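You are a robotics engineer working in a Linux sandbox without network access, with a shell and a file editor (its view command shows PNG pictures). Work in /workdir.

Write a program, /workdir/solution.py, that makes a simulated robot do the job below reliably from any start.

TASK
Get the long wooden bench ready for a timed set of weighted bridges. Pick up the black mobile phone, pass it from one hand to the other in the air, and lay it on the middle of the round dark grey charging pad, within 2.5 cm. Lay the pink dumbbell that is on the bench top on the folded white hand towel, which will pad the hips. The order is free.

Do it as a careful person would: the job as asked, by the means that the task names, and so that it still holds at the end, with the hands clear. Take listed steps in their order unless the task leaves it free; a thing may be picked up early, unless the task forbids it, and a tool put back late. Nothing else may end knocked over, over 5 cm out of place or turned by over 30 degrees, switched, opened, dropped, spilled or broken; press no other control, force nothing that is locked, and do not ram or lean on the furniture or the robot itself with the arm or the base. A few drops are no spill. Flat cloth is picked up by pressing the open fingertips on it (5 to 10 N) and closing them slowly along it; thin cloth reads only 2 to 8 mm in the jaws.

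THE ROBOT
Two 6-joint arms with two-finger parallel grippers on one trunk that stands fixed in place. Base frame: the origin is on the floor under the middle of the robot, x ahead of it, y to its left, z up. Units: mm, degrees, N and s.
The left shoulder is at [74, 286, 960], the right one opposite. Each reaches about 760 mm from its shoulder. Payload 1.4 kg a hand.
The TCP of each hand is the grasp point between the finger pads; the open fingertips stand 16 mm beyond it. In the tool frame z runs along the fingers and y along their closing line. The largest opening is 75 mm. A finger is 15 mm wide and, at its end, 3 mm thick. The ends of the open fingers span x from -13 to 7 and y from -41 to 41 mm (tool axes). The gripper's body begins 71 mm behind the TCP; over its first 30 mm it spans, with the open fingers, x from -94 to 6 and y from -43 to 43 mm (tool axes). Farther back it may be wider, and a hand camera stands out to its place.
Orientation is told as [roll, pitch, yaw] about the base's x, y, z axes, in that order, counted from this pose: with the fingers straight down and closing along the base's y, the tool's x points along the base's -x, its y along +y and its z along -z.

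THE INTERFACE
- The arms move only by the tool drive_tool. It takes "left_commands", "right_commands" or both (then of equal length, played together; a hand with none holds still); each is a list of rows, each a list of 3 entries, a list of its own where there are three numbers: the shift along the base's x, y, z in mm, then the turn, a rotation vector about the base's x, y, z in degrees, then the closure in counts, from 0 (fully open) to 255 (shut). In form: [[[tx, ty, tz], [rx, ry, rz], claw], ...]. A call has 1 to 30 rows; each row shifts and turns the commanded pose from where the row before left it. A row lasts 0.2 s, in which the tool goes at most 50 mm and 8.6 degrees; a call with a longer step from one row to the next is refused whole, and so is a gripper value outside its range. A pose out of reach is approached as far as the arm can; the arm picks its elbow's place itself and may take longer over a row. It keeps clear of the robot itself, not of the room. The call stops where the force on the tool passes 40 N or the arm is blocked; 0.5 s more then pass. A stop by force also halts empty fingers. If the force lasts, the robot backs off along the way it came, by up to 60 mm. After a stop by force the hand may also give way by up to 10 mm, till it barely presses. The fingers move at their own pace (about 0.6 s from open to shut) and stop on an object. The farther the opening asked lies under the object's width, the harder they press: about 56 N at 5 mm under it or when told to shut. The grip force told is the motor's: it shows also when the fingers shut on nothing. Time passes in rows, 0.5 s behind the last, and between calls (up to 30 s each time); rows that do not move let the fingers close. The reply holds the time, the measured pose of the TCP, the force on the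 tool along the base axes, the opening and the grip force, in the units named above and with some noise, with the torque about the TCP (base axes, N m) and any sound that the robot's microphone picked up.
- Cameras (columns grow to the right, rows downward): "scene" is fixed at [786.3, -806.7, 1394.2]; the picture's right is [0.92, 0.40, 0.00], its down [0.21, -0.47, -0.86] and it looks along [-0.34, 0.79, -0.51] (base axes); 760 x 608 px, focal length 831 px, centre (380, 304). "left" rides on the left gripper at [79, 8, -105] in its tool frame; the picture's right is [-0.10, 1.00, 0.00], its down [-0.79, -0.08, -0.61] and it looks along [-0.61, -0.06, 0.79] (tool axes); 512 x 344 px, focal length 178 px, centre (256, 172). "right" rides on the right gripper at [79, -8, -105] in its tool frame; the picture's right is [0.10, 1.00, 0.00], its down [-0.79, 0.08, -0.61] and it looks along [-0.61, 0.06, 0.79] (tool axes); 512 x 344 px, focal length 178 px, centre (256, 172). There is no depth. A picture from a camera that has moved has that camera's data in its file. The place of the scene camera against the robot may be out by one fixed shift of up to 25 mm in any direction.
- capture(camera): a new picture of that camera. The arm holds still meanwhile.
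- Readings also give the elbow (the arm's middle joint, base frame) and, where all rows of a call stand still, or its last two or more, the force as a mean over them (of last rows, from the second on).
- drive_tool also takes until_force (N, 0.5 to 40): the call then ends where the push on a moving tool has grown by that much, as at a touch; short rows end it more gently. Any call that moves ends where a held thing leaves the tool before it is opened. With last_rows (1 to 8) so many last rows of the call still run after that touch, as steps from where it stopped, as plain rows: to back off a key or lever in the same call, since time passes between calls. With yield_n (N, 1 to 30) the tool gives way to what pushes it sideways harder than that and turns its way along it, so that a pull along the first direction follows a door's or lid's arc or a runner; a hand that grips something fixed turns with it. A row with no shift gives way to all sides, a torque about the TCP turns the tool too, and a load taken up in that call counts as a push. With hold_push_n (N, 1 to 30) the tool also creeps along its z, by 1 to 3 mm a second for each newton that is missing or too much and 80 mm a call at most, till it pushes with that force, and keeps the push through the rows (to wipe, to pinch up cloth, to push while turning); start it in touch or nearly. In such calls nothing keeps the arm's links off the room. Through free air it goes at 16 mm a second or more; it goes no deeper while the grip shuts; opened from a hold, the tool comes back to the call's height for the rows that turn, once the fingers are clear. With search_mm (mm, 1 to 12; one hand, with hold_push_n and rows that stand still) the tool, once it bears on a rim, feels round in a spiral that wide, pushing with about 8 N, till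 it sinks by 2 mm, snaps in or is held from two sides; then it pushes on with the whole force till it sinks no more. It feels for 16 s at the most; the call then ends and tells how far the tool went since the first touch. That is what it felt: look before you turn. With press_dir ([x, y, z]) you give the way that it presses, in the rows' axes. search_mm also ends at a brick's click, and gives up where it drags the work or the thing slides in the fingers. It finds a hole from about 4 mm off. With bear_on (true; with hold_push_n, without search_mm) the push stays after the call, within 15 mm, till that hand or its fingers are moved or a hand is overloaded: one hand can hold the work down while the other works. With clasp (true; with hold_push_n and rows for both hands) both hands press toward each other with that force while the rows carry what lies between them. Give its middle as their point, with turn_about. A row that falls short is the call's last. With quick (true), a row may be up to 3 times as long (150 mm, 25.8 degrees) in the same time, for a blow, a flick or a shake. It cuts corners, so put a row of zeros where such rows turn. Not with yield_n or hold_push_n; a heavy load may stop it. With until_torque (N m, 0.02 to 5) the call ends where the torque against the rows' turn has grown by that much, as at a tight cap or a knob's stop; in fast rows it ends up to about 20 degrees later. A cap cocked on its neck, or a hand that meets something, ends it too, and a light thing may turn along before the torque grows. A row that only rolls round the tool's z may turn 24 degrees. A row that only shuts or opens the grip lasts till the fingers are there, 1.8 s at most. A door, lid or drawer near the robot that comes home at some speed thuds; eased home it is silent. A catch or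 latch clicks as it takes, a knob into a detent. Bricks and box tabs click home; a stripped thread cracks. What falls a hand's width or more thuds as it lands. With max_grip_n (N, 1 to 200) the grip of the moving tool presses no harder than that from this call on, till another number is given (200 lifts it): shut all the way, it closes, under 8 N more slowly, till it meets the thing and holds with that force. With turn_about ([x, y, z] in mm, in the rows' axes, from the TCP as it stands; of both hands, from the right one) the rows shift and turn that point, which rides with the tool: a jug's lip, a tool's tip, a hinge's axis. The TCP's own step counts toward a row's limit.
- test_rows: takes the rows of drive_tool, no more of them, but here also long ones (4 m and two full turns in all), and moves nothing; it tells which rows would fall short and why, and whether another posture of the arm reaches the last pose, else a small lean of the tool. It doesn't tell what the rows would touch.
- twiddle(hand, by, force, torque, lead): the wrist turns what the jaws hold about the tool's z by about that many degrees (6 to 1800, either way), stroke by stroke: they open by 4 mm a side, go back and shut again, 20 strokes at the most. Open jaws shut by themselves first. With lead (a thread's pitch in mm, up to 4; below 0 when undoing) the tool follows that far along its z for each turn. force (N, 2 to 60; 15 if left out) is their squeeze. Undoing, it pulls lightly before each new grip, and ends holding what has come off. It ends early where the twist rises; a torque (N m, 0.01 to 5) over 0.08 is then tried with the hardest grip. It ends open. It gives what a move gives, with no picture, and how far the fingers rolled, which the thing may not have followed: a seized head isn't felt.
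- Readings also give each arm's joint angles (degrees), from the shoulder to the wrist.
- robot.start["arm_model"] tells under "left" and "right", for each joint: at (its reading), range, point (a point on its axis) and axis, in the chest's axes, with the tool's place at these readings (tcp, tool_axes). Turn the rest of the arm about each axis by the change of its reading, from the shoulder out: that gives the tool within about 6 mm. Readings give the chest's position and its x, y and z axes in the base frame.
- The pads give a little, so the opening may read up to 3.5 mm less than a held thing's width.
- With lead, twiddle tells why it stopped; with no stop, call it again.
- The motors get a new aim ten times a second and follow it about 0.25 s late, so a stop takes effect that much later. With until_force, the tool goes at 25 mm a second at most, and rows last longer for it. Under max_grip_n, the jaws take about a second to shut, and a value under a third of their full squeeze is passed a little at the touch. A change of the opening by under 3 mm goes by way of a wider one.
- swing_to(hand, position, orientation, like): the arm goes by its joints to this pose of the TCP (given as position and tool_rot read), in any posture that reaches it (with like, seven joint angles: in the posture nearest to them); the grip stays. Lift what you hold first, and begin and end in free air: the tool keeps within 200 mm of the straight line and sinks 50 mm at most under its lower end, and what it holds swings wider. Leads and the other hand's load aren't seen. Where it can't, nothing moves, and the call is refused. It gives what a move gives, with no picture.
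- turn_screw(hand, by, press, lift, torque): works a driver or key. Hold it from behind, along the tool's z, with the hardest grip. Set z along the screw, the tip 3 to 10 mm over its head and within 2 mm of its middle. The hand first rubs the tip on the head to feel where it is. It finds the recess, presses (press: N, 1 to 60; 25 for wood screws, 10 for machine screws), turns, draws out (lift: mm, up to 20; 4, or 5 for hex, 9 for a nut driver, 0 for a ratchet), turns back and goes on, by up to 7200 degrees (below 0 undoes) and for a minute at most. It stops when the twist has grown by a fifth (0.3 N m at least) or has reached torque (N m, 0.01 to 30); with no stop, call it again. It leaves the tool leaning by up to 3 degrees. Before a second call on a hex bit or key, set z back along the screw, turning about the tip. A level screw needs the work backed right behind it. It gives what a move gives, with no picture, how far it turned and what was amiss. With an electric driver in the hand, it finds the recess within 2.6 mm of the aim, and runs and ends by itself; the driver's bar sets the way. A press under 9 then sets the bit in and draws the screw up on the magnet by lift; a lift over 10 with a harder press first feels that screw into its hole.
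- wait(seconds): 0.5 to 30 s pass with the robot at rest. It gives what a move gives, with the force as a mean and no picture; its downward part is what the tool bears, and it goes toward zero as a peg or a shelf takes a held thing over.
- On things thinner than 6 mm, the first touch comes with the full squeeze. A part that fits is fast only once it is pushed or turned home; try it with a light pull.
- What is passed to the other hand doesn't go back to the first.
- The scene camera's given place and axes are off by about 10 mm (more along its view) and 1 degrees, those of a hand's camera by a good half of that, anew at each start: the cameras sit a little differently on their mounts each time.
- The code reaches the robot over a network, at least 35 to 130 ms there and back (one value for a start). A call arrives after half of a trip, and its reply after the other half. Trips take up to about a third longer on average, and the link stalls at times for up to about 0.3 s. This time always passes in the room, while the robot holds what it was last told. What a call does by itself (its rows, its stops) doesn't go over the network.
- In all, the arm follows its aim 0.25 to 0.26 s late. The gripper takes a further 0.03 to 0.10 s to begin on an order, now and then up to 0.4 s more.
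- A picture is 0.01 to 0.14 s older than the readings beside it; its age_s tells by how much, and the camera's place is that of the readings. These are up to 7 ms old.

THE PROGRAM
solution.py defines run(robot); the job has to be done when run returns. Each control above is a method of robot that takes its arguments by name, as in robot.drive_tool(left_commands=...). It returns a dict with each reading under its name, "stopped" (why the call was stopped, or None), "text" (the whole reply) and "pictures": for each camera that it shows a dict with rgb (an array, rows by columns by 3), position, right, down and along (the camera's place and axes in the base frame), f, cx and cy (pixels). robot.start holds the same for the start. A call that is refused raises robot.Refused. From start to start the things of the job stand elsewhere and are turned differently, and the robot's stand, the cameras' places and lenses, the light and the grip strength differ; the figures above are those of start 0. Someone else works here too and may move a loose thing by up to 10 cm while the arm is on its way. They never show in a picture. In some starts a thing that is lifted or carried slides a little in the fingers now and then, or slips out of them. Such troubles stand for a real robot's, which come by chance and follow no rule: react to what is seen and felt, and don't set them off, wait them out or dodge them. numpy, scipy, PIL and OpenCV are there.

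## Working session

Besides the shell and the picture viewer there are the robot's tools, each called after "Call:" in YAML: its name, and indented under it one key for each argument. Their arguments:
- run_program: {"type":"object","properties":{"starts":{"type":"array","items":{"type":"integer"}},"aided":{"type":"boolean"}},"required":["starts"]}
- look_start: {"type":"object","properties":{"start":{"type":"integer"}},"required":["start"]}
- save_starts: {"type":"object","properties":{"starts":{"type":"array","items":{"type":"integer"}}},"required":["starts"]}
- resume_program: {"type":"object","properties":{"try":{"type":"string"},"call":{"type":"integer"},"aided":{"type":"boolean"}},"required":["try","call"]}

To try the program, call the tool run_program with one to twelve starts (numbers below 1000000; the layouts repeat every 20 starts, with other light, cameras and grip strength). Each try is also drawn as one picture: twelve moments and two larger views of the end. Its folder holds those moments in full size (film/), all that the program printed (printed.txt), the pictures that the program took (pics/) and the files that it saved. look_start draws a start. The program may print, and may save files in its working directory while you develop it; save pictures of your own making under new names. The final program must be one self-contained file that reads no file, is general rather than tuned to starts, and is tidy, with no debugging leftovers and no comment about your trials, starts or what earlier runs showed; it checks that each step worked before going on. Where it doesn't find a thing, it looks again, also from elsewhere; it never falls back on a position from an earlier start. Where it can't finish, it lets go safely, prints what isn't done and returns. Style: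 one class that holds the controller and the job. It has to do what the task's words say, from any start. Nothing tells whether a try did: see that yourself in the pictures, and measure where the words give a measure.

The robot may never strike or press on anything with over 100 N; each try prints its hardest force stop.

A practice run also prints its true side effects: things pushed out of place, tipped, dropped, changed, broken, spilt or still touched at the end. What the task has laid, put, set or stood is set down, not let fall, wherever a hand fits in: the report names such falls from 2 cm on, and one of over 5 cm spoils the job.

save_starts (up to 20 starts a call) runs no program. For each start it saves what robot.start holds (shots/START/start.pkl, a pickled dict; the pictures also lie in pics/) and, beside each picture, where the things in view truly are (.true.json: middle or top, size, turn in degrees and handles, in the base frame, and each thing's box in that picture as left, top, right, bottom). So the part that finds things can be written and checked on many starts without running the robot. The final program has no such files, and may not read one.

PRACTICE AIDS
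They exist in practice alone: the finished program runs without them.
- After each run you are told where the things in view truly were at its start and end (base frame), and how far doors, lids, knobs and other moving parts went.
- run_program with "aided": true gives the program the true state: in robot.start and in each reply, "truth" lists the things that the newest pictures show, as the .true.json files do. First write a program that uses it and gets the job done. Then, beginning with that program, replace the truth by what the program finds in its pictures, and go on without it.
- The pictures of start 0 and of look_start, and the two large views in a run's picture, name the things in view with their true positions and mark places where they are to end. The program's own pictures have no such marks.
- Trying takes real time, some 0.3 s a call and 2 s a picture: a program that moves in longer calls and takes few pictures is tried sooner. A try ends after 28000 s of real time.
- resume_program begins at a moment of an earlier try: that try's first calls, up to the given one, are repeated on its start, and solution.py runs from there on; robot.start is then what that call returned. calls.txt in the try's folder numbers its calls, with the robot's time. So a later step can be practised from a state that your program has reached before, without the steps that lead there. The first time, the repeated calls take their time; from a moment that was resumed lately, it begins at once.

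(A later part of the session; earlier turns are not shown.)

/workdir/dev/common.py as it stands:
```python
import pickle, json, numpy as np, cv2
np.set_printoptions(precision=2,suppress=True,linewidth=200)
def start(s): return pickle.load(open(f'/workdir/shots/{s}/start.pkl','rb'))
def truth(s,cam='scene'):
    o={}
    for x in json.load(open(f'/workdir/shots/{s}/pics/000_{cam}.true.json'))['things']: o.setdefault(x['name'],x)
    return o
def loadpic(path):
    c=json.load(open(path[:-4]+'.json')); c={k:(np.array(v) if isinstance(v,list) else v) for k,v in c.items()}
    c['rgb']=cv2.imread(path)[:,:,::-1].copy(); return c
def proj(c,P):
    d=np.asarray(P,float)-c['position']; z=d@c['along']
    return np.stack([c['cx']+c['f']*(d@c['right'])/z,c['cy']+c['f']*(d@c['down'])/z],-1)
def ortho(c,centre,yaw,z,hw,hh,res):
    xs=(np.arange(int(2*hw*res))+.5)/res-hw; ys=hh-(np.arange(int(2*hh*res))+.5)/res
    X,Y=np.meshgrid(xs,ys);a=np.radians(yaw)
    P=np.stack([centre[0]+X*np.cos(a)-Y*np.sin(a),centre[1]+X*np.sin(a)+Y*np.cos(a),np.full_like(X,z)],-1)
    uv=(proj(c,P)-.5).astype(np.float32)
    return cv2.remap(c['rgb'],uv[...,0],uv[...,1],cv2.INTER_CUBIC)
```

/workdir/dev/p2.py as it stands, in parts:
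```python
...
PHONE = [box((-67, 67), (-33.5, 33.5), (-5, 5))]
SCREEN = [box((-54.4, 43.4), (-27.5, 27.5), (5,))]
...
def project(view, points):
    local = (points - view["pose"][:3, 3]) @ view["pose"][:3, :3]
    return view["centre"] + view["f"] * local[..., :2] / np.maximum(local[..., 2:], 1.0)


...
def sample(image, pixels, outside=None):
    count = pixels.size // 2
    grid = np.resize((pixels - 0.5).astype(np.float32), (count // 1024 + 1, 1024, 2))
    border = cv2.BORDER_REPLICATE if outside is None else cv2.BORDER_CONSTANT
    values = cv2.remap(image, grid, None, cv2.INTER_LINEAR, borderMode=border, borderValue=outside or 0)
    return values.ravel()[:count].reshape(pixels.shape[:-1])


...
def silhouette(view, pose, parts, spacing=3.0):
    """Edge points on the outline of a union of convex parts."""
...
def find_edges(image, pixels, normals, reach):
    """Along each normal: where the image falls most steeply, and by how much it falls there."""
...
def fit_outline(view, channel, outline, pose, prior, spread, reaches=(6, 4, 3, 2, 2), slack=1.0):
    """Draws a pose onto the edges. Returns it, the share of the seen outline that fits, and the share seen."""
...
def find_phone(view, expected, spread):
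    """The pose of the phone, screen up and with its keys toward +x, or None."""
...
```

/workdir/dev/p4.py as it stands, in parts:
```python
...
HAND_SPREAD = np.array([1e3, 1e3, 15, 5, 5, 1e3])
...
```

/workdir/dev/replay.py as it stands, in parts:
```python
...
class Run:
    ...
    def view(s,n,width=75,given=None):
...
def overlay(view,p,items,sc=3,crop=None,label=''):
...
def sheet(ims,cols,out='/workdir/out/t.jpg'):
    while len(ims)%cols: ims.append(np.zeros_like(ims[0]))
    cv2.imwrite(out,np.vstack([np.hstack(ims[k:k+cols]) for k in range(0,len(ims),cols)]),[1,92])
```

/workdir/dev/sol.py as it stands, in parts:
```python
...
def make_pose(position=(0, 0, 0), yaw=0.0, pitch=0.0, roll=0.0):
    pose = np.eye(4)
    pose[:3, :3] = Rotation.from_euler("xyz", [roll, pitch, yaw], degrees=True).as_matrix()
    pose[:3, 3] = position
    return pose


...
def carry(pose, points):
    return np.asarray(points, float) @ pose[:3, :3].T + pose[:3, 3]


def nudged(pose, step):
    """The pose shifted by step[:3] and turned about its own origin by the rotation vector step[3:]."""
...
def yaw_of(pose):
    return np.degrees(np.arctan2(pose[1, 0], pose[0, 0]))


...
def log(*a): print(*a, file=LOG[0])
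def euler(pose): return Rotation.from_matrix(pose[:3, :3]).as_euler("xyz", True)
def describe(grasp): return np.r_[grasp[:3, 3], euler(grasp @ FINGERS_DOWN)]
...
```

```bash
cd /workdir/runs; awk '{print} /^## Trouble: no hand/{exit}' 009_start6/log.txt | grep -v "^given" | cut -c1-175 | tail -62
```

```text
mount left 0.96 [ 0.8 -1.1  0.7  0.4  0.5  0.2]
seen #3 l dumbbell [403.8  -6.2 808.9  -0.4   0.8  -9. ] tool in it [-61.3  -2.4 124.9   0.4 -21.3  -0.7] (1.0, 1.0)
  32.1 l [ 34.  -4. -51.   0.   0.   1.] at [376.3  -3.1 885.6] [  1. -20.  -9.] F [-3.  3. -0.] w 75.1 0.0 
seen #4 l dumbbell [405.5  -6.2 808.9  -0.7   1.   -8.8] tool in it [-30.8  -2.4  76.2   1.5 -20.7  -0.3] (0.97, 1.0)
  33.8 l [ 29.  -3. -25.  -1.  -0.  -0.] at [405.7  -6.5 860.3] [  0. -20.  -9.] F [-4.  4. -0.] w 75.1 0.0 
seen #5 l dumbbell [406.9  -6.6 809.2  -0.6   0.9  -8.9] tool in it [ -2.   -0.6  51.1   0.6 -21.   -0. ] (0.97, 1.0)
  36.0 l [  1.  -0. -51.   0.   0.  -0.] at [412.3  -9.6 814.5] [ -1. -20.  -9.] F [-0. -0.  2.] w 75.1 0.0 
  36.8 l [-5.  3. -5.  1.  0. -0.] at [406.4  -5.9 808.2] [ -0. -20.  -9.] F [ 3. -3.  1.] w 75.1 0.1 
  38.2 l [0. 0. 0. 0. 0. 0.] at [407.   -7.  808.1] [ -0. -20.  -9.] F [0. 0. 1.] w 33.3 50.8 
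  39.6 l [ 16. -14.  37.  -4.  -4.   0.] at [406.9  -7.7 809.8] [ -0. -20.  -9.] F [-1.  2. -9.] w 33.3 51.1 
  42.2 l [ 0.  0. 75.  0.  0.  0.] at [404.7  -5.1 868.8] [  1. -17. -10.] F [  1.  -0. -13.] w 33.3 50.9 
  43.1 l [ 0.  0. 15.  0.  0.  0.] at [405.7  -6.1 883.5] [  1. -17. -10.] F [  1.   1. -13.] w 33.3 51.0 
  47.0 l [106. 276.   0.  -3.  -1. -66.] at [520.4 262.9 902.8] [ -8. -23. -72.] F [ 1. -2. -8.] w 33.3 50.7 
  49.2 l [ -8.   7. -52.   5.  -6.  -1.] at [503.4 267.6 841.3] [ -3. -21. -74.] F [  7.   1. -10.] w 33.3 50.6 
  50.2 l [ 9.  2. 10.  1. -2.  0.] at [506.9 269.  844.6] [ -2. -20. -75.] F [  1.   0. -14.] w 33.3 50.9 
  51.0 l [ 0.  0. -5.  0.  0.  0.] at [508.6 269.1 844.4] [ -1. -20. -75.] F [  1.   0. -11.] w 33.3 50.6 
  51.8 l [ 0.  0. -5.  0.  0.  0.] at [510.8 268.4 843.3] [ -1. -20. -76.] F [ 8.  0. -9.] w 33.3 50.8 
  52.6 l [ 0.  0. -5.  0.  0.  0.] at [510.  268.5 839.9] [ -1. -20. -76.] F [  8.   1. -10.] w 33.3 51.1 
  53.4 l [ 0.  0. -5.  0.  0.  0.] at [509.2 268.4 835.7] [ -1. -20. -76.] F [ 3.  0. -8.] w 33.3 51.2 
  54.2 l [ 0.  0. -5.  0.  0.  0.] at [509.9 268.3 833.6] [ -0. -20. -76.] F [-3. -0. -8.] w 33.3 50.6 
  55.0 l [ 0.  0. -5.  0.  0.  0.] at [509.7 268.5 830.1] [ -0. -20. -76.] F [-0.  0. -9.] w 33.3 51.0 
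  55.8 l [ 0.  0. -5.  0.  0.  0.] at [510.  268.5 828.9] [  0. -20. -76.] F [ 5.  0. -8.] w 33.3 50.8 
  56.6 l [ 0.  0. -5.  0.  0.  0.] at [509.9 268.8 826.5] [  0. -20. -76.] F [ 0.  0. -6.] w 33.3 51.0 
  57.4 l [ 0.  0. -5.  0.  0.  0.] at [509.6 268.8 823.6] [  0. -20. -76.] F [ 2.  2. -4.] w 33.3 51.0 
  58.2 l [ 0.  0. -5.  0.  0.  0.] at [509.4 269.9 821.6] [  0. -20. -76.] F [ 4.  2. -1.] w 33.3 50.3 
  59.0 l [ 0.  0. -5.  0.  0.  0.] at [509.4 270.  821.5] [  0. -20. -76.] F [ 3.  1. -1.] w 33.3 50.9 
  60.6 l [-20.   6. -17.   1.   4.   0.] at [507.6 273.6 819.9] [  1. -20. -76.] F [8. 1. 1.] w 33.3 50.9 
  62.2 l [0. 0. 0. 0. 0. 0.] at [507.8 274.5 820.4] [  1. -20. -75.] F [ 2. -0.  0.] w 75.0 0.0 
  64.8 l [ 0.  0. 90.  0.  0.  0.] at [504.7 272.5 896.5] [  0. -20. -75.] F [ 0. -0. -2.] w 75.0 0.0 
  69.4 l [-264.  228.   88.    2.    8.  123.] at [245.2 502.  991.6] [  1. -10.  47.] F [3. 2. 2.] w 75.0 0.2 
found #6 phone [ 303. -193.  785.   -0.] dumbbell [507. 270. 810. 103.] pad [575. -34. 785. -12.] towel [ -2. -86. 791.  -1.]
plan dumbbell 47.6 left [ -0.2  -0.1   0.6  10.6 -19.7  -3.6]
  82.8 l [ 248. -174.  -56.    5.  -10. -125.] at [490.1 328.6 938.1] [ 11. -20. -79.] F [-6. -1. -1.] w 75.0 0.3 
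seen #7 l dumbbell [507.8 271.5 816.1  -1.1  -1.2 -75.3] tool in it [-57.2  -5.  123.2  12.1 -18.2  -4.2] (0.91, 1.0)
plan dumbbell 47.6 left [ -0.2  -0.1   0.6  10.6 -19.7  -3.6]
  87.3 l [ 2.  1. -3. -0.  0.  0.] at [492.  329.4 935.4] [ 11. -20. -79.] F [-8. -1. -3.] w 75.0 0.0 
seen #8 l dumbbell [507.9 272.6 816.3  -1.9  -1.3 -75.1] tool in it [-56.4  -4.6 120.3  12.6 -18.2  -4.6] (0.91, 1.0)
  89.2 l [  9. -32. -44.  -0.   0.   0.] at [503.  296.2 896.7] [ 11. -20. -80.] F [1. 1. 1.] w 75.0 0.1 
  90.0 l [-2.  1. -5.  1.  0.  1.] at [501.8 297.3 892.4] [ 10. -20. -79.] F [-0.  0.  2.] w 75.0 0.1 
seen #9 l dumbbell [507.7 274.2 817.6  -1.7  -0.7 -75.2] tool in it [-22.9  -2.1  75.1  12.3 -19.   -4. ] (0.91, 1.0)
  91.8 l [  6. -23. -22.   0.  -0.  -0.] at [508.8 273.8 869.2] [ 11. -20. -79.] F [ 3. -0.  2.] w 75.0 0.1 
seen #10 l dumbbell [508.  274.2 818.2  -1.2  -0.8 -75.1] tool in it [  1.3  -0.4  51.   11.9 -19.   -4.1] (0.91, 1.0)
  93.9 l [ -1.   1. -50.   0.   0.   0.] at [507.9 273.6 819.7] [ 11. -19. -79.] F [1. 1. 2.] w 75.0 0.0 
  95.3 l [0. 0. 0. 0. 0. 0.] at [508.6 275.2 818.2] [ 11. -19. -78.] F [-0.  0.  1.] w 33.1 51.0 
  96.7 l [21. -1. 36. -0. -5.  0.] at [508.9 274.3 822.3] [ 11. -19. -78.] F [-1.  1. -8.] w 33.1 51.2 
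  99.1 l [ 0.  0. 63.  0.  0.  0.] at [500.  274.8 865.5] [  7. -18. -77.] F [  0.  -0. -12.] w 33.1 50.4 
  101.0 l [ 0.  0. 20.  0.  0.  0.] at [503.9 274.5 886.2] [  7. -18. -77.] F [ -1.   1. -13.] w 33.1 51.3 
  105.2 l [-124. -298.   -1.   -1.   -4.  -15.] at [382.  -10.3 886.9] [ 11. -17. -94.] F [  0.   0. -11.] w 33.1 51.0 
  107.3 l [ -2. -13. -55.  -3.   1.   1.] at [378.5 -18.4 842.9] [ 12. -19. -94.] F [ 1. -1. -7.] w 33.1 50.5 
  108.3 l [  1.  -5. -11.  -0.   2.  -0.] at [375.7 -19.9 827.4] [ 10. -19. -93.] F [-3.  4. -8.] w 33.1 50.7 
  109.2 l [ 0.  0. -5.  0.  0.  0.] at [378.5 -23.1 827.4] [ 11. -19. -93.] F [-0.  1. -8.] w 33.1 50.4 
  110.0 l [ 0.  0. -5.  0.  0.  0.] at [379.2 -23.3 824.2] [ 11. -19. -93.] F [ 0. -0. -8.] w 33.1 51.3 
  110.7 l [ 0.  0. -5.  0.  0.  0.] at [379.6 -23.7 820.2] [ 11. -20. -93.] F [ 1.  1. -7.] w 33.1 50.6 
  111.5 l [ 0.  0. -5.  0.  0.  0.] at [379.9 -24.  815.7] [ 11. -20. -93.] F [ 1.  0. -7.] w 33.1 50.9 
  112.3 l [ 0.  0. -5.  0.  0.  0.] at [380.4 -24.  814.4] [ 11. -20. -93.] F [-2.  0. -6.] w 33.1 50.6 
  113.1 l [ 0.  0. -5.  0.  0.  0.] at [381.1 -24.6 813.7] [ 12. -20. -93.] F [ 0. -2. -2.] w 33.1 51.4 
  114.7 l [-23.  17. -27.   5.   6.  -0.] at [379.2 -24.6 809.9] [ 11. -19. -94.] F [-2.  2.  0.] w 33.1 51.1 
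  116.5 l [0. 0. 0. 0. 0. 0.] at [379.2 -24.7 810.1] [ 12. -19. -94.] F [-0.  0.  0.] w 74.8 0.0 
  119.4 l [  0.   0. 100.   0.   0.   0.] at [377.7 -23.  897.8] [ 10. -19. -93.] F [ 0.  0. -2.] w 74.8 0.0 
  124.4 l [-137.  524.   87.   -5.    9.  138.] at [244.1 498.7 993.3] [  1. -11.  47.] F [4. 3. 2.] w 74.8 0.1 
found #11 phone [ 303. -191.  785.   -0.] dumbbell [376. -22. 810.  89.] pad [576. -32. 785.   7.] towel [ -2. -84. 791.  -1.]
## Trouble: no hand can get at the dumbbell.
```

View /workdir/runs/009_start6/film.png

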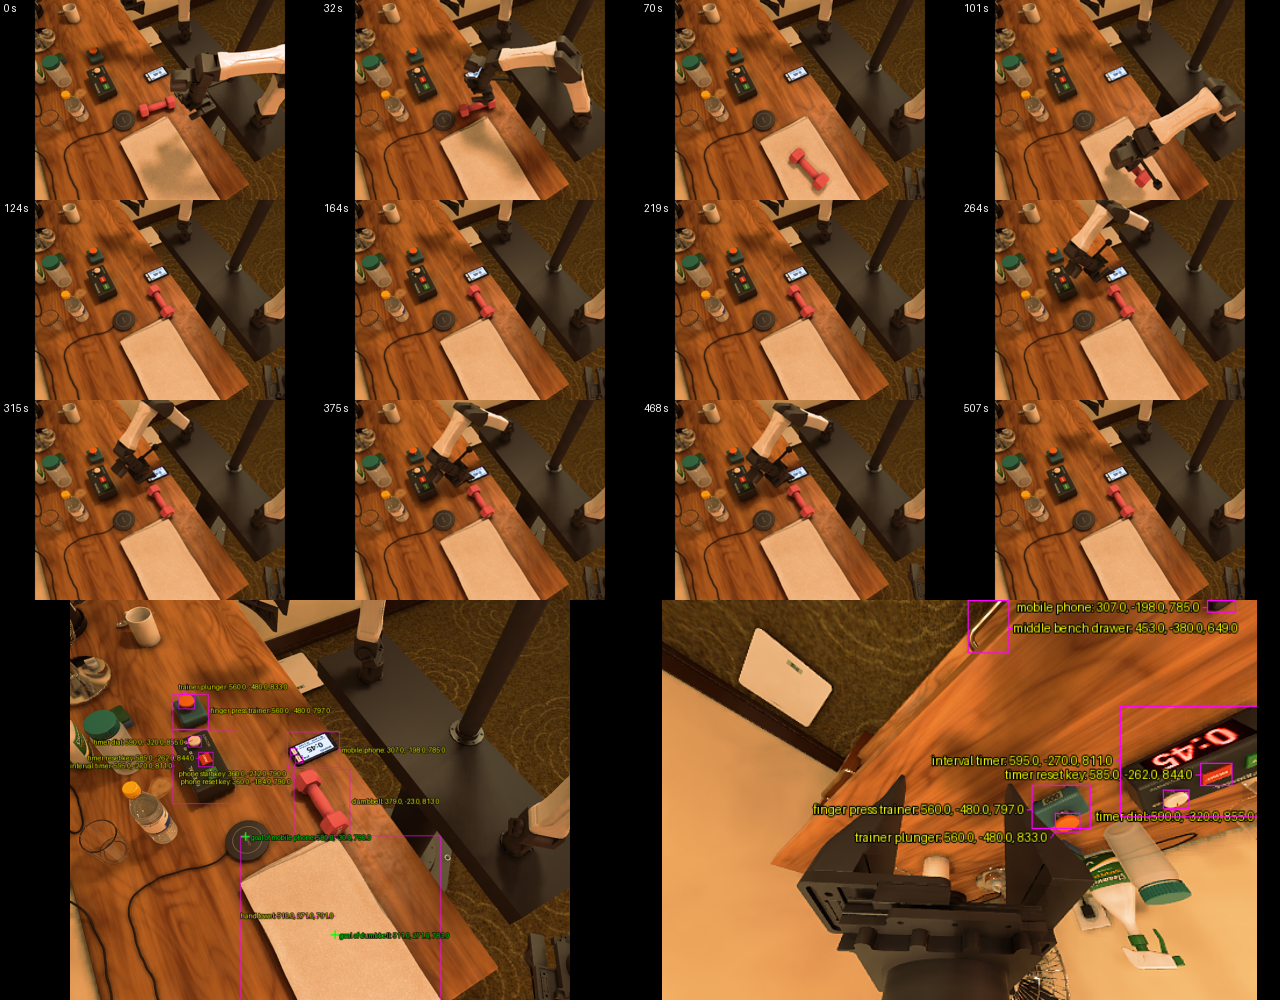

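```bash
cd /workdir/runs; awk '/^plan phone/{f=1} f{print; n++} n>44{exit}' 009_start6/log.txt | cut -c1-175; grep -A12 -B12 "left the tool" 009_start10/log.txt | cut -c1-200 | head -40
```

```text
plan phone 4.7 right [48.   0.  11.6  0.  25.   0. ]
  244.0 r [  70.  310. -114.   14.   31.   48.] at [ 312.  -192.   874.2] [ 0. 24.  0.] F [-4. -1. -0.] w 75.3 0.1 
mount right 0.97 [ 6.3  1.  -8.5 -0.3  0.2  0.1]
seen #18 r phone [ 306.3 -196.1  781.3    0.7    5.3   -0.4] tool in it [-3.   5.4 93.  -0.5 18.9  0.2] 
plan phone 4.8 right [48.   0.  11.6  0.  25.   0. ]
  246.1 r [ 2. -4.  0. -0.  1. -0.] at [ 313.2 -193.7  874.9] [ 0. 25. -0.] F [-5. -1.  1.] w 75.3 0.0 
mount right 0.97 [ 6.4  1.1 -8.5 -0.2  0.2  0.2]
seen #19 r phone [ 306.5 -197.9  781.5    0.2    6.1   -0.8] tool in it [-3.3  4.7 93.6 -0.3 19.   0.4] 
  248.8 r [ 35.  -5. -46.   0.   6.  -1.] at [ 350.2 -200.   827.8] [-0. 31. -1.] F [-5. -1.  0.] w 75.3 0.2 
  249.6 r [-2.  1.  1.  0.  0.  0.] at [ 350.  -199.6  828.3] [ 0. 31. -1.] F [0. 0. 1.] w 75.3 0.0 
  250.4 r [-2.  1.  1.  0.  0.  0.] at [ 345.7 -199.2  827.6] [ 0. 32. -1.] F [ 5.  1. -0.] w 75.3 0.0 
seen #20 r phone [ 303.7 -195.6  781.6    1.2   -4.9   -1.2] tool in it [45.8 -1.8 42.3 -1.3 36.6 -0.6] 
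  252.4 r [-11.   2.   8.   1. -12.  -0.] at [ 331.8 -197.4  834.3] [ 2. 21.  0.] F [ 4.  2. -0.] w 75.3 0.2 
  253.2 r [ 3.  0.  2. -1. -1. -0.] at [ 333.9 -197.7  836. ] [ 2. 20. -1.] F [ 1. -0. -2.] w 75.3 0.1 
seen #21 r phone [ 306.9 -195.8  780.     1.9    4.1   -0.4] tool in it [22.9  0.2 57.8 -0.5 16.2 -0.7] 
  255.2 r [13. -0. -7.  1.  9.  1.] at [ 349.2 -196.2  833.7] [ 1. 27.  0.] F [-7. -1.  0.] w 75.3 0.1 
  256.0 r [-3. -2. -5.  1.  2.  0.] at [ 346.1 -198.7  828.8] [ 2. 29.  0.] F [-5. -1.  1.] w 75.3 0.1 
  256.8 r [ 0.  1.  0.  0. -0. -0.] at [ 347.3 -198.2  828.9] [ 2. 29.  0.] F [-4. -0.  2.] w 75.3 0.1 
seen #22 r phone [ 303.9 -196.6  781.4    0.3   -5.1   -1.4] tool in it [47.5 -0.4 43.5  1.8 34.2  1.7] 
## Trouble: the right hand does not get into line with the phone.
  258.1 l [0. 0. 0. 0. 0. 0.] at [241.1 501.6 984.6] [ -0. -10.  48.] F [2. 0. 0.] w 74.8 0.1 
  259.9 l [ 0.  0. 40.  0.  0.  0.] at [ 239.7  501.4 1025. ] [ -0. -10.  48.] F [-1. -4. -4.] w 74.8 0.0 
  260.9 l [  1.  -1. -40.   0.   0.  -0.] at [242.2 501.7 984.5] [  0. -10.  48.] F [3. 4. 3.] w 74.8 0.2 
  261.8 r [0. 0. 0. 0. 0. 0.] at [ 347.5 -198.2  828.9] [ 2. 29.  0.] F [-4. -2.  0.] w 75.3 0.0 
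  264.0 r [ 0.  0. 61.  0.  0.  0.] at [ 343.2 -198.8  875.2] [ 2. 31.  0.] F [ 1.  0. -2.] w 75.3 0.2  right hand out of reach, approached as far as the arm can: row 8 (row 8
  264.8 r [ 0.  0. 15.  0.  0.  0.] at [ 344.6 -198.3  879.7] [ 2. 30.  1.] F [ 4.  2. -1.] w 75.3 0.0  right hand out of reach, approached as far as the arm can: row 1 (row 1
  267.8 r [-104. -302.  105.  -18.  -35.  -48.] at [ 242.7 -499.2  986.8] [  1. -10. -48.] F [ 5. -4.  3.] w 75.3 0.0 
found #23 phone [ 306. -196.  785.   -0.] dumbbell [379. -27. 810.  89.] pad [579. -37. 785.   9.] towel [517. 267. 791.  -1.]
plan phone 6.5 right [48.   0.  11.6  0.  25.   0. ]
  276.5 r [  72.  303. -112.   13.   31.   48.] at [ 311.1 -197.9  876.6] [-0. 24. -0.] F [-4. -2.  1.] w 75.3 0.0 
seen #24 r phone [ 306.7 -196.2  781.7    1.1    5.6   -0.5] tool in it [-4.9  0.1 94.9 -1.3 18.1 -0.1] 
plan phone 6.5 right [48.   0.  11.6  0.  25.   0. ]
  278.3 r [ 4.  2. -2.  0.  1. -0.] at [ 314.3 -196.   874.2] [ 0. 25. -0.] F [-6. -2. -0.] w 75.3 0.0 
seen #25 r phone [ 306.4 -197.   780.8   -0.1    5.8   -0.5] tool in it [-1.6  0.8 93.7  0.1 19.4  0.2] 
  280.4 r [ 33.  -1. -46.  -0.   6.  -0.] at [ 349.  -195.3  828.8] [-1. 31. -1.] F [-5. -1.  1.] w 75.3 0.1 
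  281.1 r [-2. -2. -0.  0.  0.  0.] at [ 349.5 -196.8  828.8] [-0. 31. -1.] F [ 1. -0.  2.] w 75.3 0.0 
seen #26 r phone [ 304.2 -196.8  781.5    0.5   -5.1   -1.2] tool in it [49.3  1.3 43.1 -1.  35.7  0. ] 
  283.1 r [-14.  -1.   7.   1. -11.  -1.] at [ 331.7 -200.   833.4] [ 1. 22. -1.] F [ 7.  1. -2.] w 75.3 0.1 
  283.9 r [ 4.  2.  3. -1. -2. -0.] at [ 335.1 -197.3  835.5] [ 1. 20. -1.] F [ 6.  1. -1.] w 75.3 0.1 
seen #27 r phone [ 307.  -195.8  779.9    1.9    3.9   -0.7] tool in it [24.3  0.8 57.4 -1.4 16.1 -0.7] 
  285.9 r [11. -1. -7.  2.  9.  0.] at [ 347.9 -197.2  832.4] [ 2. 27. -0.] F [-6. -1.  1.] w 75.3 0.0 
  286.7 r [-1. -1. -4.  1.  2.  0.] at [ 347.4 -197.6  828.4] [ 2. 29.  1.] F [-5.  0. -0.] w 75.3 0.0 
seen #28 r phone [ 304.1 -197.   781.6   -0.1   -5.3   -1.4] tool in it [47.4  0.4 42.7  2.5 34.5  2.2] 
## Trouble: the right hand does not get into line with the phone.
  288.1 l [0. 0. 0. 0. 0. 0.] at [241.8 500.7 983.8] [ 0. -9. 48.] F [1. 2. 2.] w 74.8 0.0 
  113.5 r [ 5. -0.  5.  0. -1. -0.] at [ 390.7 -182.8  841.1] [  1. -32.  -0.] F [-4. -1.  0.] w 74.9 0.0 
  114.2 r [-1. -1.  1. -0.  0. -0.] at [ 390.9 -183.1  841.4] [  1. -32.  -0.] F [-1.  0. -0.] w 74.9 0.1 
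seen #14 r phone [ 452.5 -184.6  788.6    0.6   -0.5   -0.3] tool in it [-61.2   1.7  53.3   0.3 -31.5   0.1] 
  115.4 r [ 11.  -2. -23.  -0.  -0.  -0.] at [ 403.  -184.   821.7] [  1. -33.  -1.] F [-3.  0.  1.] w 74.9 0.0 
  116.2 r [-1. -1. -4. -0.  0.  0.] at [ 404.6 -184.5  820.1] [  1. -33.  -1.] F [-0.  1.  1.] w 74.9 0.1 
  116.9 r [-2. -0. -2. -0.  1.  0.] at [ 402.5 -184.7  817.4] [  1. -33.  -0.] F [-0.  0.  3.] w 74.9 0.1 
seen #15 r phone [ 452.3 -184.3  787.7    0.5   -0.9   -0.2] tool in it [-49.3  -0.3  30.5  -0.1 -31.8   0. ] 
  118.1 r [ -0.   0. -18.   0.  -0.  -0.] at [ 401.7 -185.2  799.9] [  0. -32.  -0.] F [0. 1. 2.] w 74.9 0.1 
  118.9 r [ 0.  1. -0.  0. -0.  0.] at [ 401.6 -184.3  799.7] [  0. -33.  -0.] F [1. 2. 4.] w 74.8 0.0 
seen #16 r phone [ 451.6 -183.6  788.1    0.5   -1.    -0.2] tool in it [-49.8  -0.8  12.5  -0.1 -31.7   0.2] 
  120.9 r [0. 0. 0. 0. 0. 0.] at [ 402.  -184.   799.7] [  0. -33.  -0.] F [-1. -1.  3.] w 66.1 52.9 
  122.2 r [ 6.  2.  7.  0. -1.  0.] at [ 402.5 -185.3  800.1] [  0. -33.  -0.] F [ 2.  1. -0.] w 66.1 53.3 
  124.9 r [ 0.  0. 73.  0.  0.  0.] at [ 404.3 -183.9  868.4] [  1. -33.  -0.] F [0. 0. 0.] w 0.0 40.8 stopped in row 10 (right hand): the held thing left the tool; the commanded pose is now the measu
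## Trouble: the right hand was stopped: stopped in row 10 (right hand): the held thing left the tool; the commanded pose is now the measured one.
  125.8 l [0. 0. 0. 0. 0. 0.] at [240.5 500.1 986.5] [  0. -10.  48.] F [ 0. -0. -1.] w 75.1 0.1 
  127.6 l [ 0.  0. 40.  0.  0.  0.] at [ 240.4  498.5 1026.1] [  0. -10.  48.] F [-3. -3. -3.] w 75.1 0.0 
  128.6 l [  0.   2. -41.  -0.  -0.   0.] at [240.5 501.3 985.7] [  0. -10.  48.] F [2. 3. 2.] w 75.1 0.0 
  130.1 r [0. 0. 0. 0. 0. 0.] at [ 404.2 -183.7  868.3] [  1. -33.  -0.] F [0. 0. 1.] w 75.1 0.0 
  131.9 r [ 0.  0. 40.  0.  0.  0.] at [ 401.6 -185.5  902.2] [  0. -32.  -0.] F [ 2.  0. -3.] w 75.1 0.1 
  134.8 r [-161. -315.   83.    9.   20.  -48.] at [ 240.5 -496.7  990.5] [ -0. -11. -48.] F [ 0.  1. -2.] w 75.1 0.1 
found #17 phone [ 443. -185.  785.   -2.] dumbbell [559. 249. 830.   1.] pad [633. -27. 785.  -4.] towel [562. 273. 791.   0.]
plan phone 0.6 right [-50.    0.   12.8   0.  -32.    0. ]
  143.9 r [ 112.  315. -115.   -9.  -19.   47.] at [ 355.7 -184.2  880.5] [  1. -32.  -2.] F [ 1. -2.  1.] w 75.1 0.2 
seen #18 r phone [ 442.5 -184.5  789.1    0.9   -0.    -0.1] tool in it [-86.7   1.5  91.4  -0.1 -32.3  -1.2] 
plan phone 0.6 right [-50.    0.   12.8   0.  -32.    0. ]
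  145.8 r [-3. -0. -5. -1.  0.  1.] at [ 353.3 -183.1  875.5] [  0. -32.  -1.] F [3. 1. 3.] w 75.1 0.0 
```

```bash
cd /workdir/dev; cat > t1.py <<'E'
from replay import *
R=Run('009_start6');ims=[]
for n in (19,20,21,22,27,28):
    v,p,tool=R.view(n);ph=find_phone(v,make_pose((306,-196,781),0),HAND_SPREAD)
    print(n,None if ph is None else np.r_[ph[:3,3],euler(ph)],describe(tool), carry(np.linalg.inv(ph),v['pose'][:3,3]))
    ims.append(overlay(v,p,[(ph,SCREEN,(0,0,255)),(ph,PHONE,(0,255,0))],2,(520,520),str(n)))
sheet(ims,3)
E
python3 t1.py
```

```text
19 [ 306.4 -198.4  781.     0.2    6.1   -0.9] [ 313.2 -193.9  874.5   -0.    25.1   -0.3] [-47.6  -1.7 227.8]
20 [ 303.2 -196.3  781.2    1.1   -4.9   -1.2] [ 345.4 -199.7  827.1    0.2   31.8   -0.9] [ 44.2  -6.2 183.6]
21 [ 306.3 -196.1  779.5    1.8    4.4   -0.5] [ 333.4 -197.9  835.5    1.5   20.4   -0.6] [-28.8  -5.4 189.5]
22 [ 303.5 -196.9  781.4    0.2   -5.1   -1.4] [ 347.1 -198.4  828.9    1.9   29.2    0.4] [ 40.2 -11.  184.3]
27 [ 306.6 -196.2  779.6    1.6    4.8   -0.7] [ 334.8 -197.6  835.3    0.7   20.1   -0.8] [-29.4  -3.6 189. ]
28 [ 303.4 -197.2  781.6   -0.2   -5.3   -1.5] [ 346.8 -197.8  828.4    2.2   29.3    0.6] [ 40.7 -11.9 183.3]
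```

View /workdir/out/t.jpg

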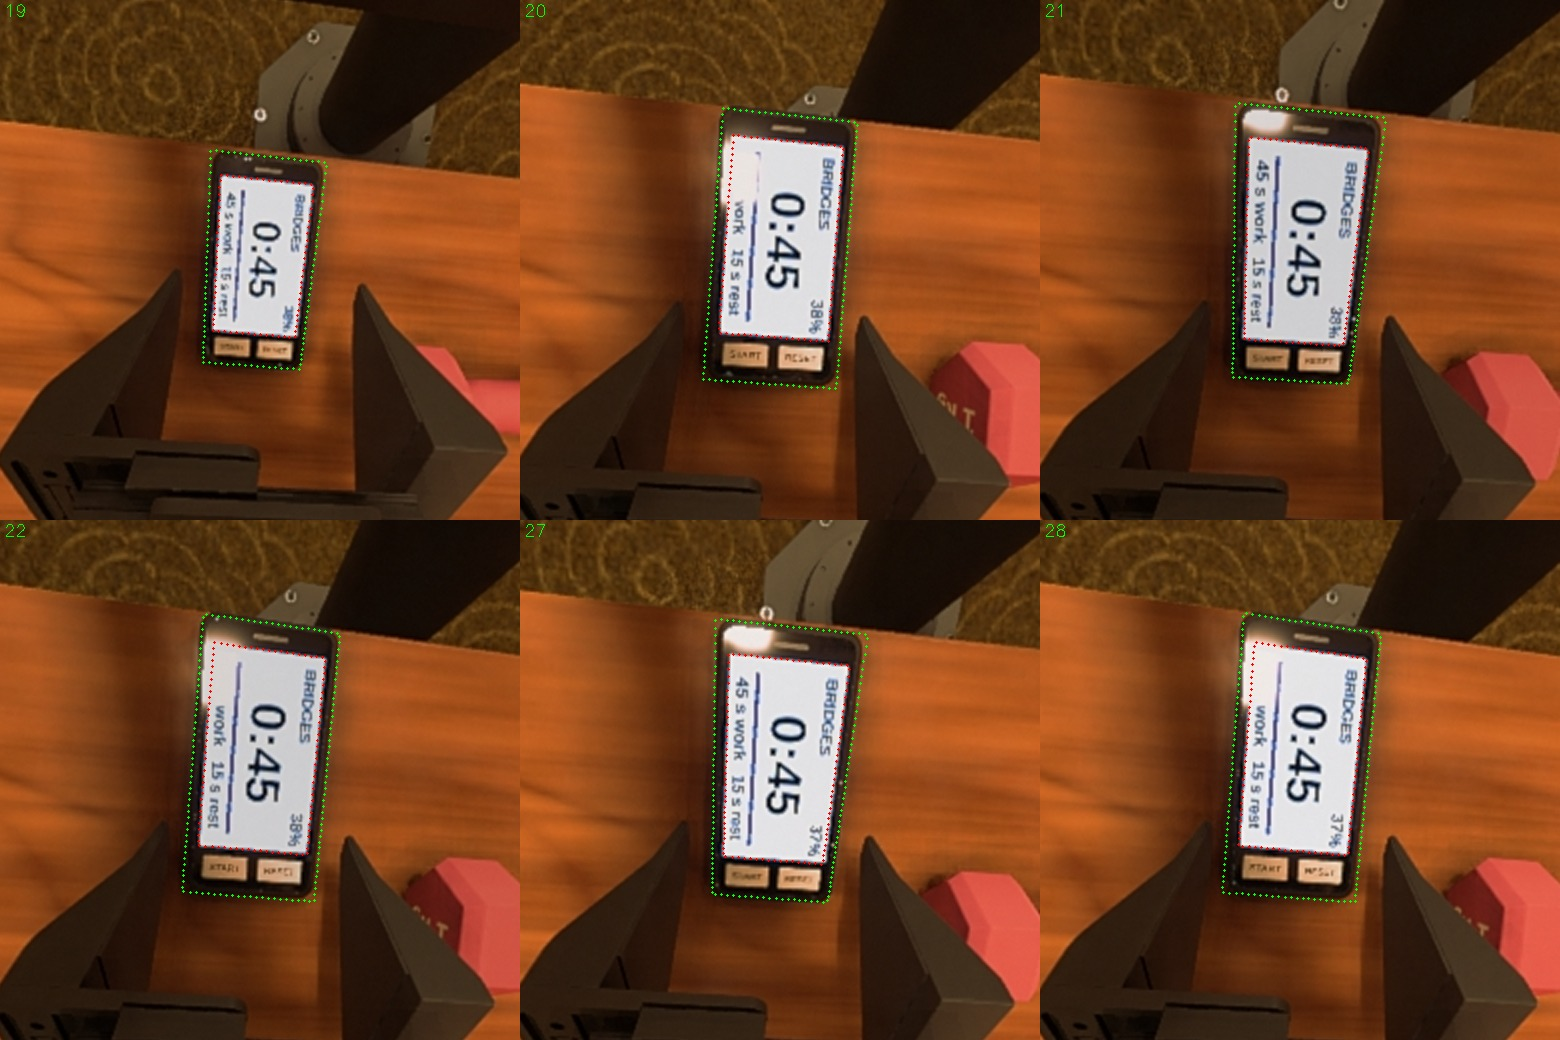

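```bash
cd /workdir/dev; grep -n "seen.*phone\|right phone" ../runs/009_start6/log.txt | cut -c1-120 | sed -n 11,60p; cat > t1.py <<'E'
from replay import *
R=Run('009_start6');ims=[]
for n in (19,20,21,22,26,27,28):
    v,p,tool=R.view(n);ph=find_phone(v,make_pose((306,-196,781),0),HAND_SPREAD)
    out=[]
    for pitch in (-5,0,2.5,5):
        g=make_pose(ph[:3,3],yaw_of(ph),pitch,1)
        q,fit,seen=fit_outline(v,'blue',lambda pose:silhouette(v,pose,SCREEN,2.0),g,g,[1e3,1e3,15,1,.02,1e3],reaches=(4,3,2,1.5),slack=.6)
        q2,fit2,seen=fit_outline(v,'blue',lambda pose:silhouette(v,pose,SCREEN,2.0),q,g,HAND_SPREAD,reaches=(1.5,1.5,1.5),slack=.4)
        out.append(f'{fit:.2f}->{euler(q2)[1]:.1f} {fit2:.2f}')
    print(n,out)
E
python3 t1.py
```

```text
178:seen #30 r phone [ 306.6 -196.4  781.3    0.7    6.    -0.4] tool in it [-3.7 -0.5 94.6 -0.8 17.8  0.3] 
181:seen #31 r phone [ 306.5 -196.8  781.1    0.2    5.8   -0.7] tool in it [-1.1  0.4 94.5 -0.4 19.1  0.3] 
184:seen #32 r phone [ 303.8 -196.9  781.3    0.8   -4.9   -1.2] tool in it [48.7  1.6 43.5 -0.6 35.8  0.2] 
187:seen #33 right phone None 
198:seen #35 r phone [ 306.5 -196.3  781.7    0.8    5.6   -0.4] tool in it [-3.9 -2.6 95.2 -1.1 18.4  0.3] 
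201:seen #36 r phone [ 306.2 -196.3  781.     1.     6.3   -0.5] tool in it [-0.9  1.5 94.2 -0.9 18.7 -0.3] 
204:seen #37 r phone [ 303.7 -196.7  781.6    0.8   -4.9   -1.2] tool in it [48.9  1.3 42.6  0.2 36.2  0.6] 
207:seen #38 r phone [ 307.  -195.8  780.     1.5    4.1   -0.7] tool in it [23.4  0.3 59.  -0.9 15.7 -0.6] 
210:seen #39 r phone [ 303.9 -196.7  781.1   -0.7   -4.9   -1.4] tool in it [46.6 -0.1 44.2  2.8 33.7  2.1] 
222:seen #41 r phone [ 306.4 -196.3  781.7    0.1    6.3   -0.3] tool in it [-3.  -0.6 96.5 -0.5 17.7  0.2] 
225:seen #42 r phone [ 306.7 -197.3  780.9    0.6    5.3   -0.7] tool in it [-1.7  1.  92.8 -0.8 19.7  0.1] 
228:seen #43 r phone [ 304.1 -196.9  781.4    1.1   -4.9   -1.4] tool in it [48.6  1.  43.6 -0.6 35.2  0.1] 
231:seen #44 r phone [ 307.  -195.8  779.9    2.2    4.    -0.4] tool in it [24.7 -0.1 57.4 -1.3 15.9 -0.9] 
235:seen #45 r phone [ 304.1 -196.9  781.3    0.1   -5.    -1.4] tool in it [46.5  0.6 44.2  3.  34.   2.2] 
247:seen #47 r phone [ 306.4 -196.4  781.3    0.6    5.8   -0.3] tool in it [-2.5 -2.3 95.3 -0.9 18.1  0.1] 
250:seen #48 r phone [ 306.3 -196.3  781.2    0.7    5.7   -0.7] tool in it [-1.9  0.8 93.3 -0.8 19.4 -0. ] 
253:seen #49 r phone [ 303.9 -196.9  781.6    0.6   -5.1   -1.3] tool in it [47.6  1.2 42.7  0.1 36.2  0.4] 
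258:seen #50 right phone None 
269:seen #52 r phone [ 306.5 -196.6  781.6    0.7    6.1   -0.4] tool in it [-3.9 -1.  96.8 -0.9 17.9  0.2] 
272:seen #53 r phone [ 306.3 -196.9  781.2    0.7    5.4   -0.6] tool in it [-0.5  1.5 93.6 -0.6 19.6 -0.1] 
275:seen #54 r phone [ 303.9 -197.1  781.4    0.7   -5.    -1.2] tool in it [47.4  0.4 44.  -0.1 35.6  0.4] 
279:seen #55 right phone None 
290:seen #57 r phone [ 306.6 -196.3  781.5    0.8    5.8   -0.3] tool in it [-1.2 -2.5 94.9 -0.8 17.9  0.2] 
293:seen #58 r phone [ 306.4 -196.4  781.3    0.7    5.8   -0.5] tool in it [-2.5  0.3 93.  -0.8 19.2  0.1] 
297:seen #59 r phone [ 304.  -197.   781.6    0.8   -5.    -1.3] tool in it [47.5  1.1 43.3 -0.1 36.1  0.5] 
300:seen #60 r phone [ 306.8 -195.3  780.     2.1    4.2   -0.6] tool in it [23.2 -0.3 57.4 -1.4 15.8 -1.2] 
303:seen #61 r phone [ 303.9 -196.9  781.5    0.1   -5.    -1.5] tool in it [46.5 -0.1 43.5  2.6 34.4  2.1] 
315:seen #63 r phone [ 306.5 -196.4  781.2    0.9    5.6   -0.5] tool in it [-1.8 -1.2 95.3 -1.1 18.   0.4] 
318:seen #64 r phone [ 306.3 -196.4  780.8    1.     5.9   -0.6] tool in it [-2.   1.2 93.2 -1.1 19.4 -0. ] 
321:seen #65 r phone [ 304.  -196.8  781.3    0.8   -5.    -1.3] tool in it [48.7  1.2 44.  -0.  35.7  0.3] 
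324:seen #66 r phone [ 306.5 -195.8  780.     2.     3.7   -0.5] tool in it [24.3 -0.1 57.5 -1.4 16.4 -1. ] 
327:seen #67 r phone [ 304.2 -196.6  781.2    0.6   -5.    -1.4] tool in it [46.  -0.4 43.5  2.1 33.9  2. ] 
19 ['0.69->-10.6 0.60', '0.68->6.4 0.69', '0.82->6.4 0.69', '0.84->6.5 0.69']
20 ['0.85->-4.9 0.71', '0.61->-4.8 0.71', '0.54->-4.8 0.71', '0.42->-4.8 0.71']
21 ['0.66->-8.1 0.60', '0.77->0.2 0.68', '0.73->4.8 0.63', '0.75->5.0 0.64']
22 ['0.80->-5.1 0.63', '0.72->-4.9 0.59', '0.63->-4.8 0.58', '0.59->-4.6 0.62']
26 ['0.85->-5.1 0.73', '0.60->-5.1 0.71', '0.49->-5.1 0.71', '0.40->-5.1 0.74']
27 ['0.67->-7.5 0.63', '0.79->-0.7 0.66', '0.67->4.7 0.61', '0.72->5.1 0.61']
28 ['0.80->-5.3 0.66', '0.69->-4.9 0.60', '0.63->-5.1 0.62', '0.56->-4.8 0.63']
```

```bash
cd /workdir/dev; cat > t1.py <<'E'
from replay import *
from scipy.optimize import least_squares
def seen_list(R):
    out=[]
    for l in open(R.f+'/log.txt'):
        m=re.match(r'seen #(\d+) (\w) phone \[(.*?)\] tool in it \[(.*?)\]',l)
        if m: a=np.array(m[3].split(),float); out.append((int(m[1]),m[2],make_pose(a[:3],a[5],a[4],a[3]),np.array(m[4].split(),float)))
    return out
for run in ('009_start6','009_start8','009_start5','009_start9','009_start7','009_start10'):
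    R=Run(run);rows=[]
    for n,h,ph,rel in seen_list(R)[:24]:
        v,p,tool=R.view(n);eye=carry(np.linalg.inv(ph),v['pose'][:3,3]);el=np.degrees(np.arctan2(eye[2]-5,np.hypot(*eye[:2])))
        if el<24: continue
        pts,nor=silhouette(v,ph,SCREEN,1.0);px=project(v,carry(ph,pts));off,fall=find_edges(v['blue'],px,nor,2.5);edge=px+off[:,None]*nor
        ok=(sample(v['free'],px,outside=0)>.99)&(fall>.3)&~((abs(pts[:,1])>24)&(abs(pts[:,0]+5.5)>45))
        c=np.array([-5.5,0,5])
        def res(x): return ((project(v,carry(nudged(ph,x[:6]),(pts-c)*[x[6],1,1]+c))-edge)*nor).sum(1)[ok]
        r=least_squares(res,np.r_[np.zeros(6),1.],loss='cauchy',f_scale=.25);q=nudged(ph,r.x[:6])
        print(run[4:],n,h,f'el {el:.0f} dist {np.linalg.norm(eye):.0f} L {97.8*r.x[6]:.1f} rms {np.median(abs(r.fun)):.2f}',np.r_[q[:3,3],euler(q)],'was',euler(ph)[:2],'peak',np.median(sample(p['rgb'][...,2].astype(np.float32),px-3*nor)).round())
E
python3 t1.py | awk 'NR%2==1' | cut -c1-140
```

```text
start6 18 r el 78 dist 232 L 94.8 rms 0.18 [ 305.  -196.8  784.4   -0.1   -1.2   -0.7] was [0.7 5.3] peak 207.0
start6 20 r el 76 dist 188 L 94.8 rms 0.19 [ 304.2 -196.6  782.8   -0.3   -0.6   -0.5] was [ 1.2 -4.9] peak 226.0
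start6 22 r el 77 dist 189 L 95.2 rms 0.19 [ 304.3 -197.1  782.8   -0.8   -1.4   -0.8] was [ 0.3 -5.1] peak 207.0
start6 25 r el 78 dist 232 L 94.7 rms 0.18 [ 305.  -197.1  784.5   -0.8   -1.1   -0.6] was [-0.1  5.8] peak 203.0
start6 27 r el 82 dist 191 L 95.0 rms 0.18 [ 305.5 -196.2  783.3    1.2   -1.3   -0.6] was [1.9 3.9] peak 228.0
start6 30 r el 77 dist 234 L 94.6 rms 0.18 [ 305.  -196.8  784.6   -0.2   -0.7   -0.5] was [0.7 6. ] peak 213.0
start6 32 r el 76 dist 190 L 95.0 rms 0.18 [ 304.4 -197.4  782.5   -0.3   -0.7   -0.7] was [ 0.8 -4.9] peak 220.0
start6 36 r el 78 dist 233 L 94.9 rms 0.18 [ 305.  -196.7  784.3   -0.7   -0.3   -0.5] was [1.  6.3] peak 231.0
start6 38 r el 81 dist 192 L 94.8 rms 0.18 [ 305.5 -196.3  783.5    0.1   -1.5   -0.7] was [1.5 4.1] peak 221.0
start6 41 r el 77 dist 235 L 94.6 rms 0.17 [ 305.3 -196.7  784.9   -1.4   -0.7   -0.5] was [0.1 6.3] peak 220.0
start6 43 r el 77 dist 190 L 95.0 rms 0.20 [ 304.4 -197.2  782.5   -0.6   -0.7   -0.8] was [ 1.1 -4.9] peak 220.0
start6 45 r el 78 dist 189 L 95.2 rms 0.19 [ 304.4 -197.4  782.8   -0.8   -0.9   -0.8] was [ 0.1 -5. ] peak 223.0
start8 8 r el 79 dist 212 L 94.8 rms 0.18 [ 290.7 -113.4  791.5   -3.9    2.6   -3.8] was [0.2 6.3] peak 255.0
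start8 10 r el 85 dist 168 L 95.2 rms 0.16 [ 302.9 -161.1  797.1    5.    -3.2  179.6] was [10.3 -3.1] peak 255.0
start8 13 r el 77 dist 209 L 95.0 rms 0.16 [ 312.1 -163.6  791.5   -4.3    3.4   -0.4] was [-1.   7.2] peak 255.0
start8 15 r el 84 dist 175 L 95.2 rms 0.16 [ 314.1 -158.9  792.5   -3.5    2.1   -0.4] was [-0.9 -1.8] peak 255.0
start8 17 r el 80 dist 151 L 95.3 rms 0.15 [ 315.7 -157.4  792.3   -3.8    2.6   -0.7] was [-2.1 -0.5] peak 251.0
start8 19 r el 79 dist 137 L 95.3 rms 0.16 [ 315.8 -155.7  791.8   -3.9    2.6   -0.3] was [-2.3 -0.3] peak 255.0
start8 21 r el 78 dist 137 L 95.2 rms 0.17 [422.9 -67.6 861.3  -2.7   1.3 -70.5] was [-1.3 -2. ] peak 255.0
start5 13 r el 47 dist 221 L 91.9 rms 0.10 [ 351.1 -155.2  792.4   -0.5   -5.1    5.4] was [-0.5 -1.5] peak 255.0
start5 15 r el 46 dist 175 L 95.1 rms 0.18 [ 351.4 -159.3  789.4   -0.6   -3.2    5.4] was [-0.6 -1.8] peak 252.0
start5 17 r el 38 dist 140 L 95.2 rms 0.16 [ 349.7 -160.2  788.5   -0.7   -3.2    5.3] was [-0.6 -2.3] peak 255.0
start5 19 r el 38 dist 140 L 94.7 rms 0.19 [ 376.6 -132.3  867.2    0.5   -2.    47.5] was [ 0.6 -0.8] peak 246.0
start5 22 r el 32 dist 236 L 91.8 rms 0.15 [ 377.9 -134.2  795.8   -5.7   -3.1   47.7] was [-4.5 -1.2] peak 243.0
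start5 24 r el 27 dist 202 L 92.4 rms 0.17 [ 375.4 -130.6  795.9   -4.5   -3.1   47.9] was [-4.3 -1.6] peak 255.0
start5 31 r el 31 dist 240 L 89.4 rms 0.15 [ 375.6 -133.9  796.5   -5.    -3.9   46.3] was [-4.3 -1.1] peak 254.0
start5 33 r el 27 dist 202 L 92.8 rms 0.17 [ 374.6 -130.7  796.2   -4.9   -3.    46.4] was [-4.5 -1.7] peak 254.0
start9 9 r el 30 dist 247 L 92.3 rms 0.14 [ 436.6 -227.3  783.6    0.9   -0.4   -0.3] was [1.3 1.6] peak 241.0
start9 15 l el 26 dist 260 L 89.9 rms 0.12 [ 486.1 -153.4  879.1   -3.5    3.2   94.5] was [-3.  1.] peak 245.0
start7 9 r el 28 dist 245 L 90.4 rms 0.17 [417.3  49.4 776.2   0.5   1.4  46.2] was [0.3 3.9] peak 228.0
start7 15 l el 25 dist 248 L 97.7 rms 0.13 [423.9 131.9 872.4  -1.9  -3.8  95.1] was [-1.9 -3.8] peak 254.0
start10 9 r el 29 dist 249 L 90.9 rms 0.10 [ 494.6 -130.9  792.3    0.8   -2.3    0.5] was [0.9 0. ] peak 210.0
start10 12 r el 32 dist 253 L 92.9 rms 0.16 [ 451.9 -181.6  789.6    0.6   -2.    -0.1] was [ 0.8 -0.1] peak 228.0
start10 14 r el 26 dist 209 L 93.3 rms 0.16 [ 452.1 -184.2  788.9    0.6   -1.9   -0.3] was [ 0.6 -0.5] peak 226.0
start10 19 r el 30 dist 249 L 92.9 rms 0.16 [ 441.8 -184.3  789.1    0.8   -1.8   -0.2] was [0.6 0. ] peak 226.0
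start10 27 l el 26 dist 267 L 88.6 rms 0.17 [483.2 -83.9 876.3   0.9   2.9  93.5] was [1.3 0.3] peak 216.0
```

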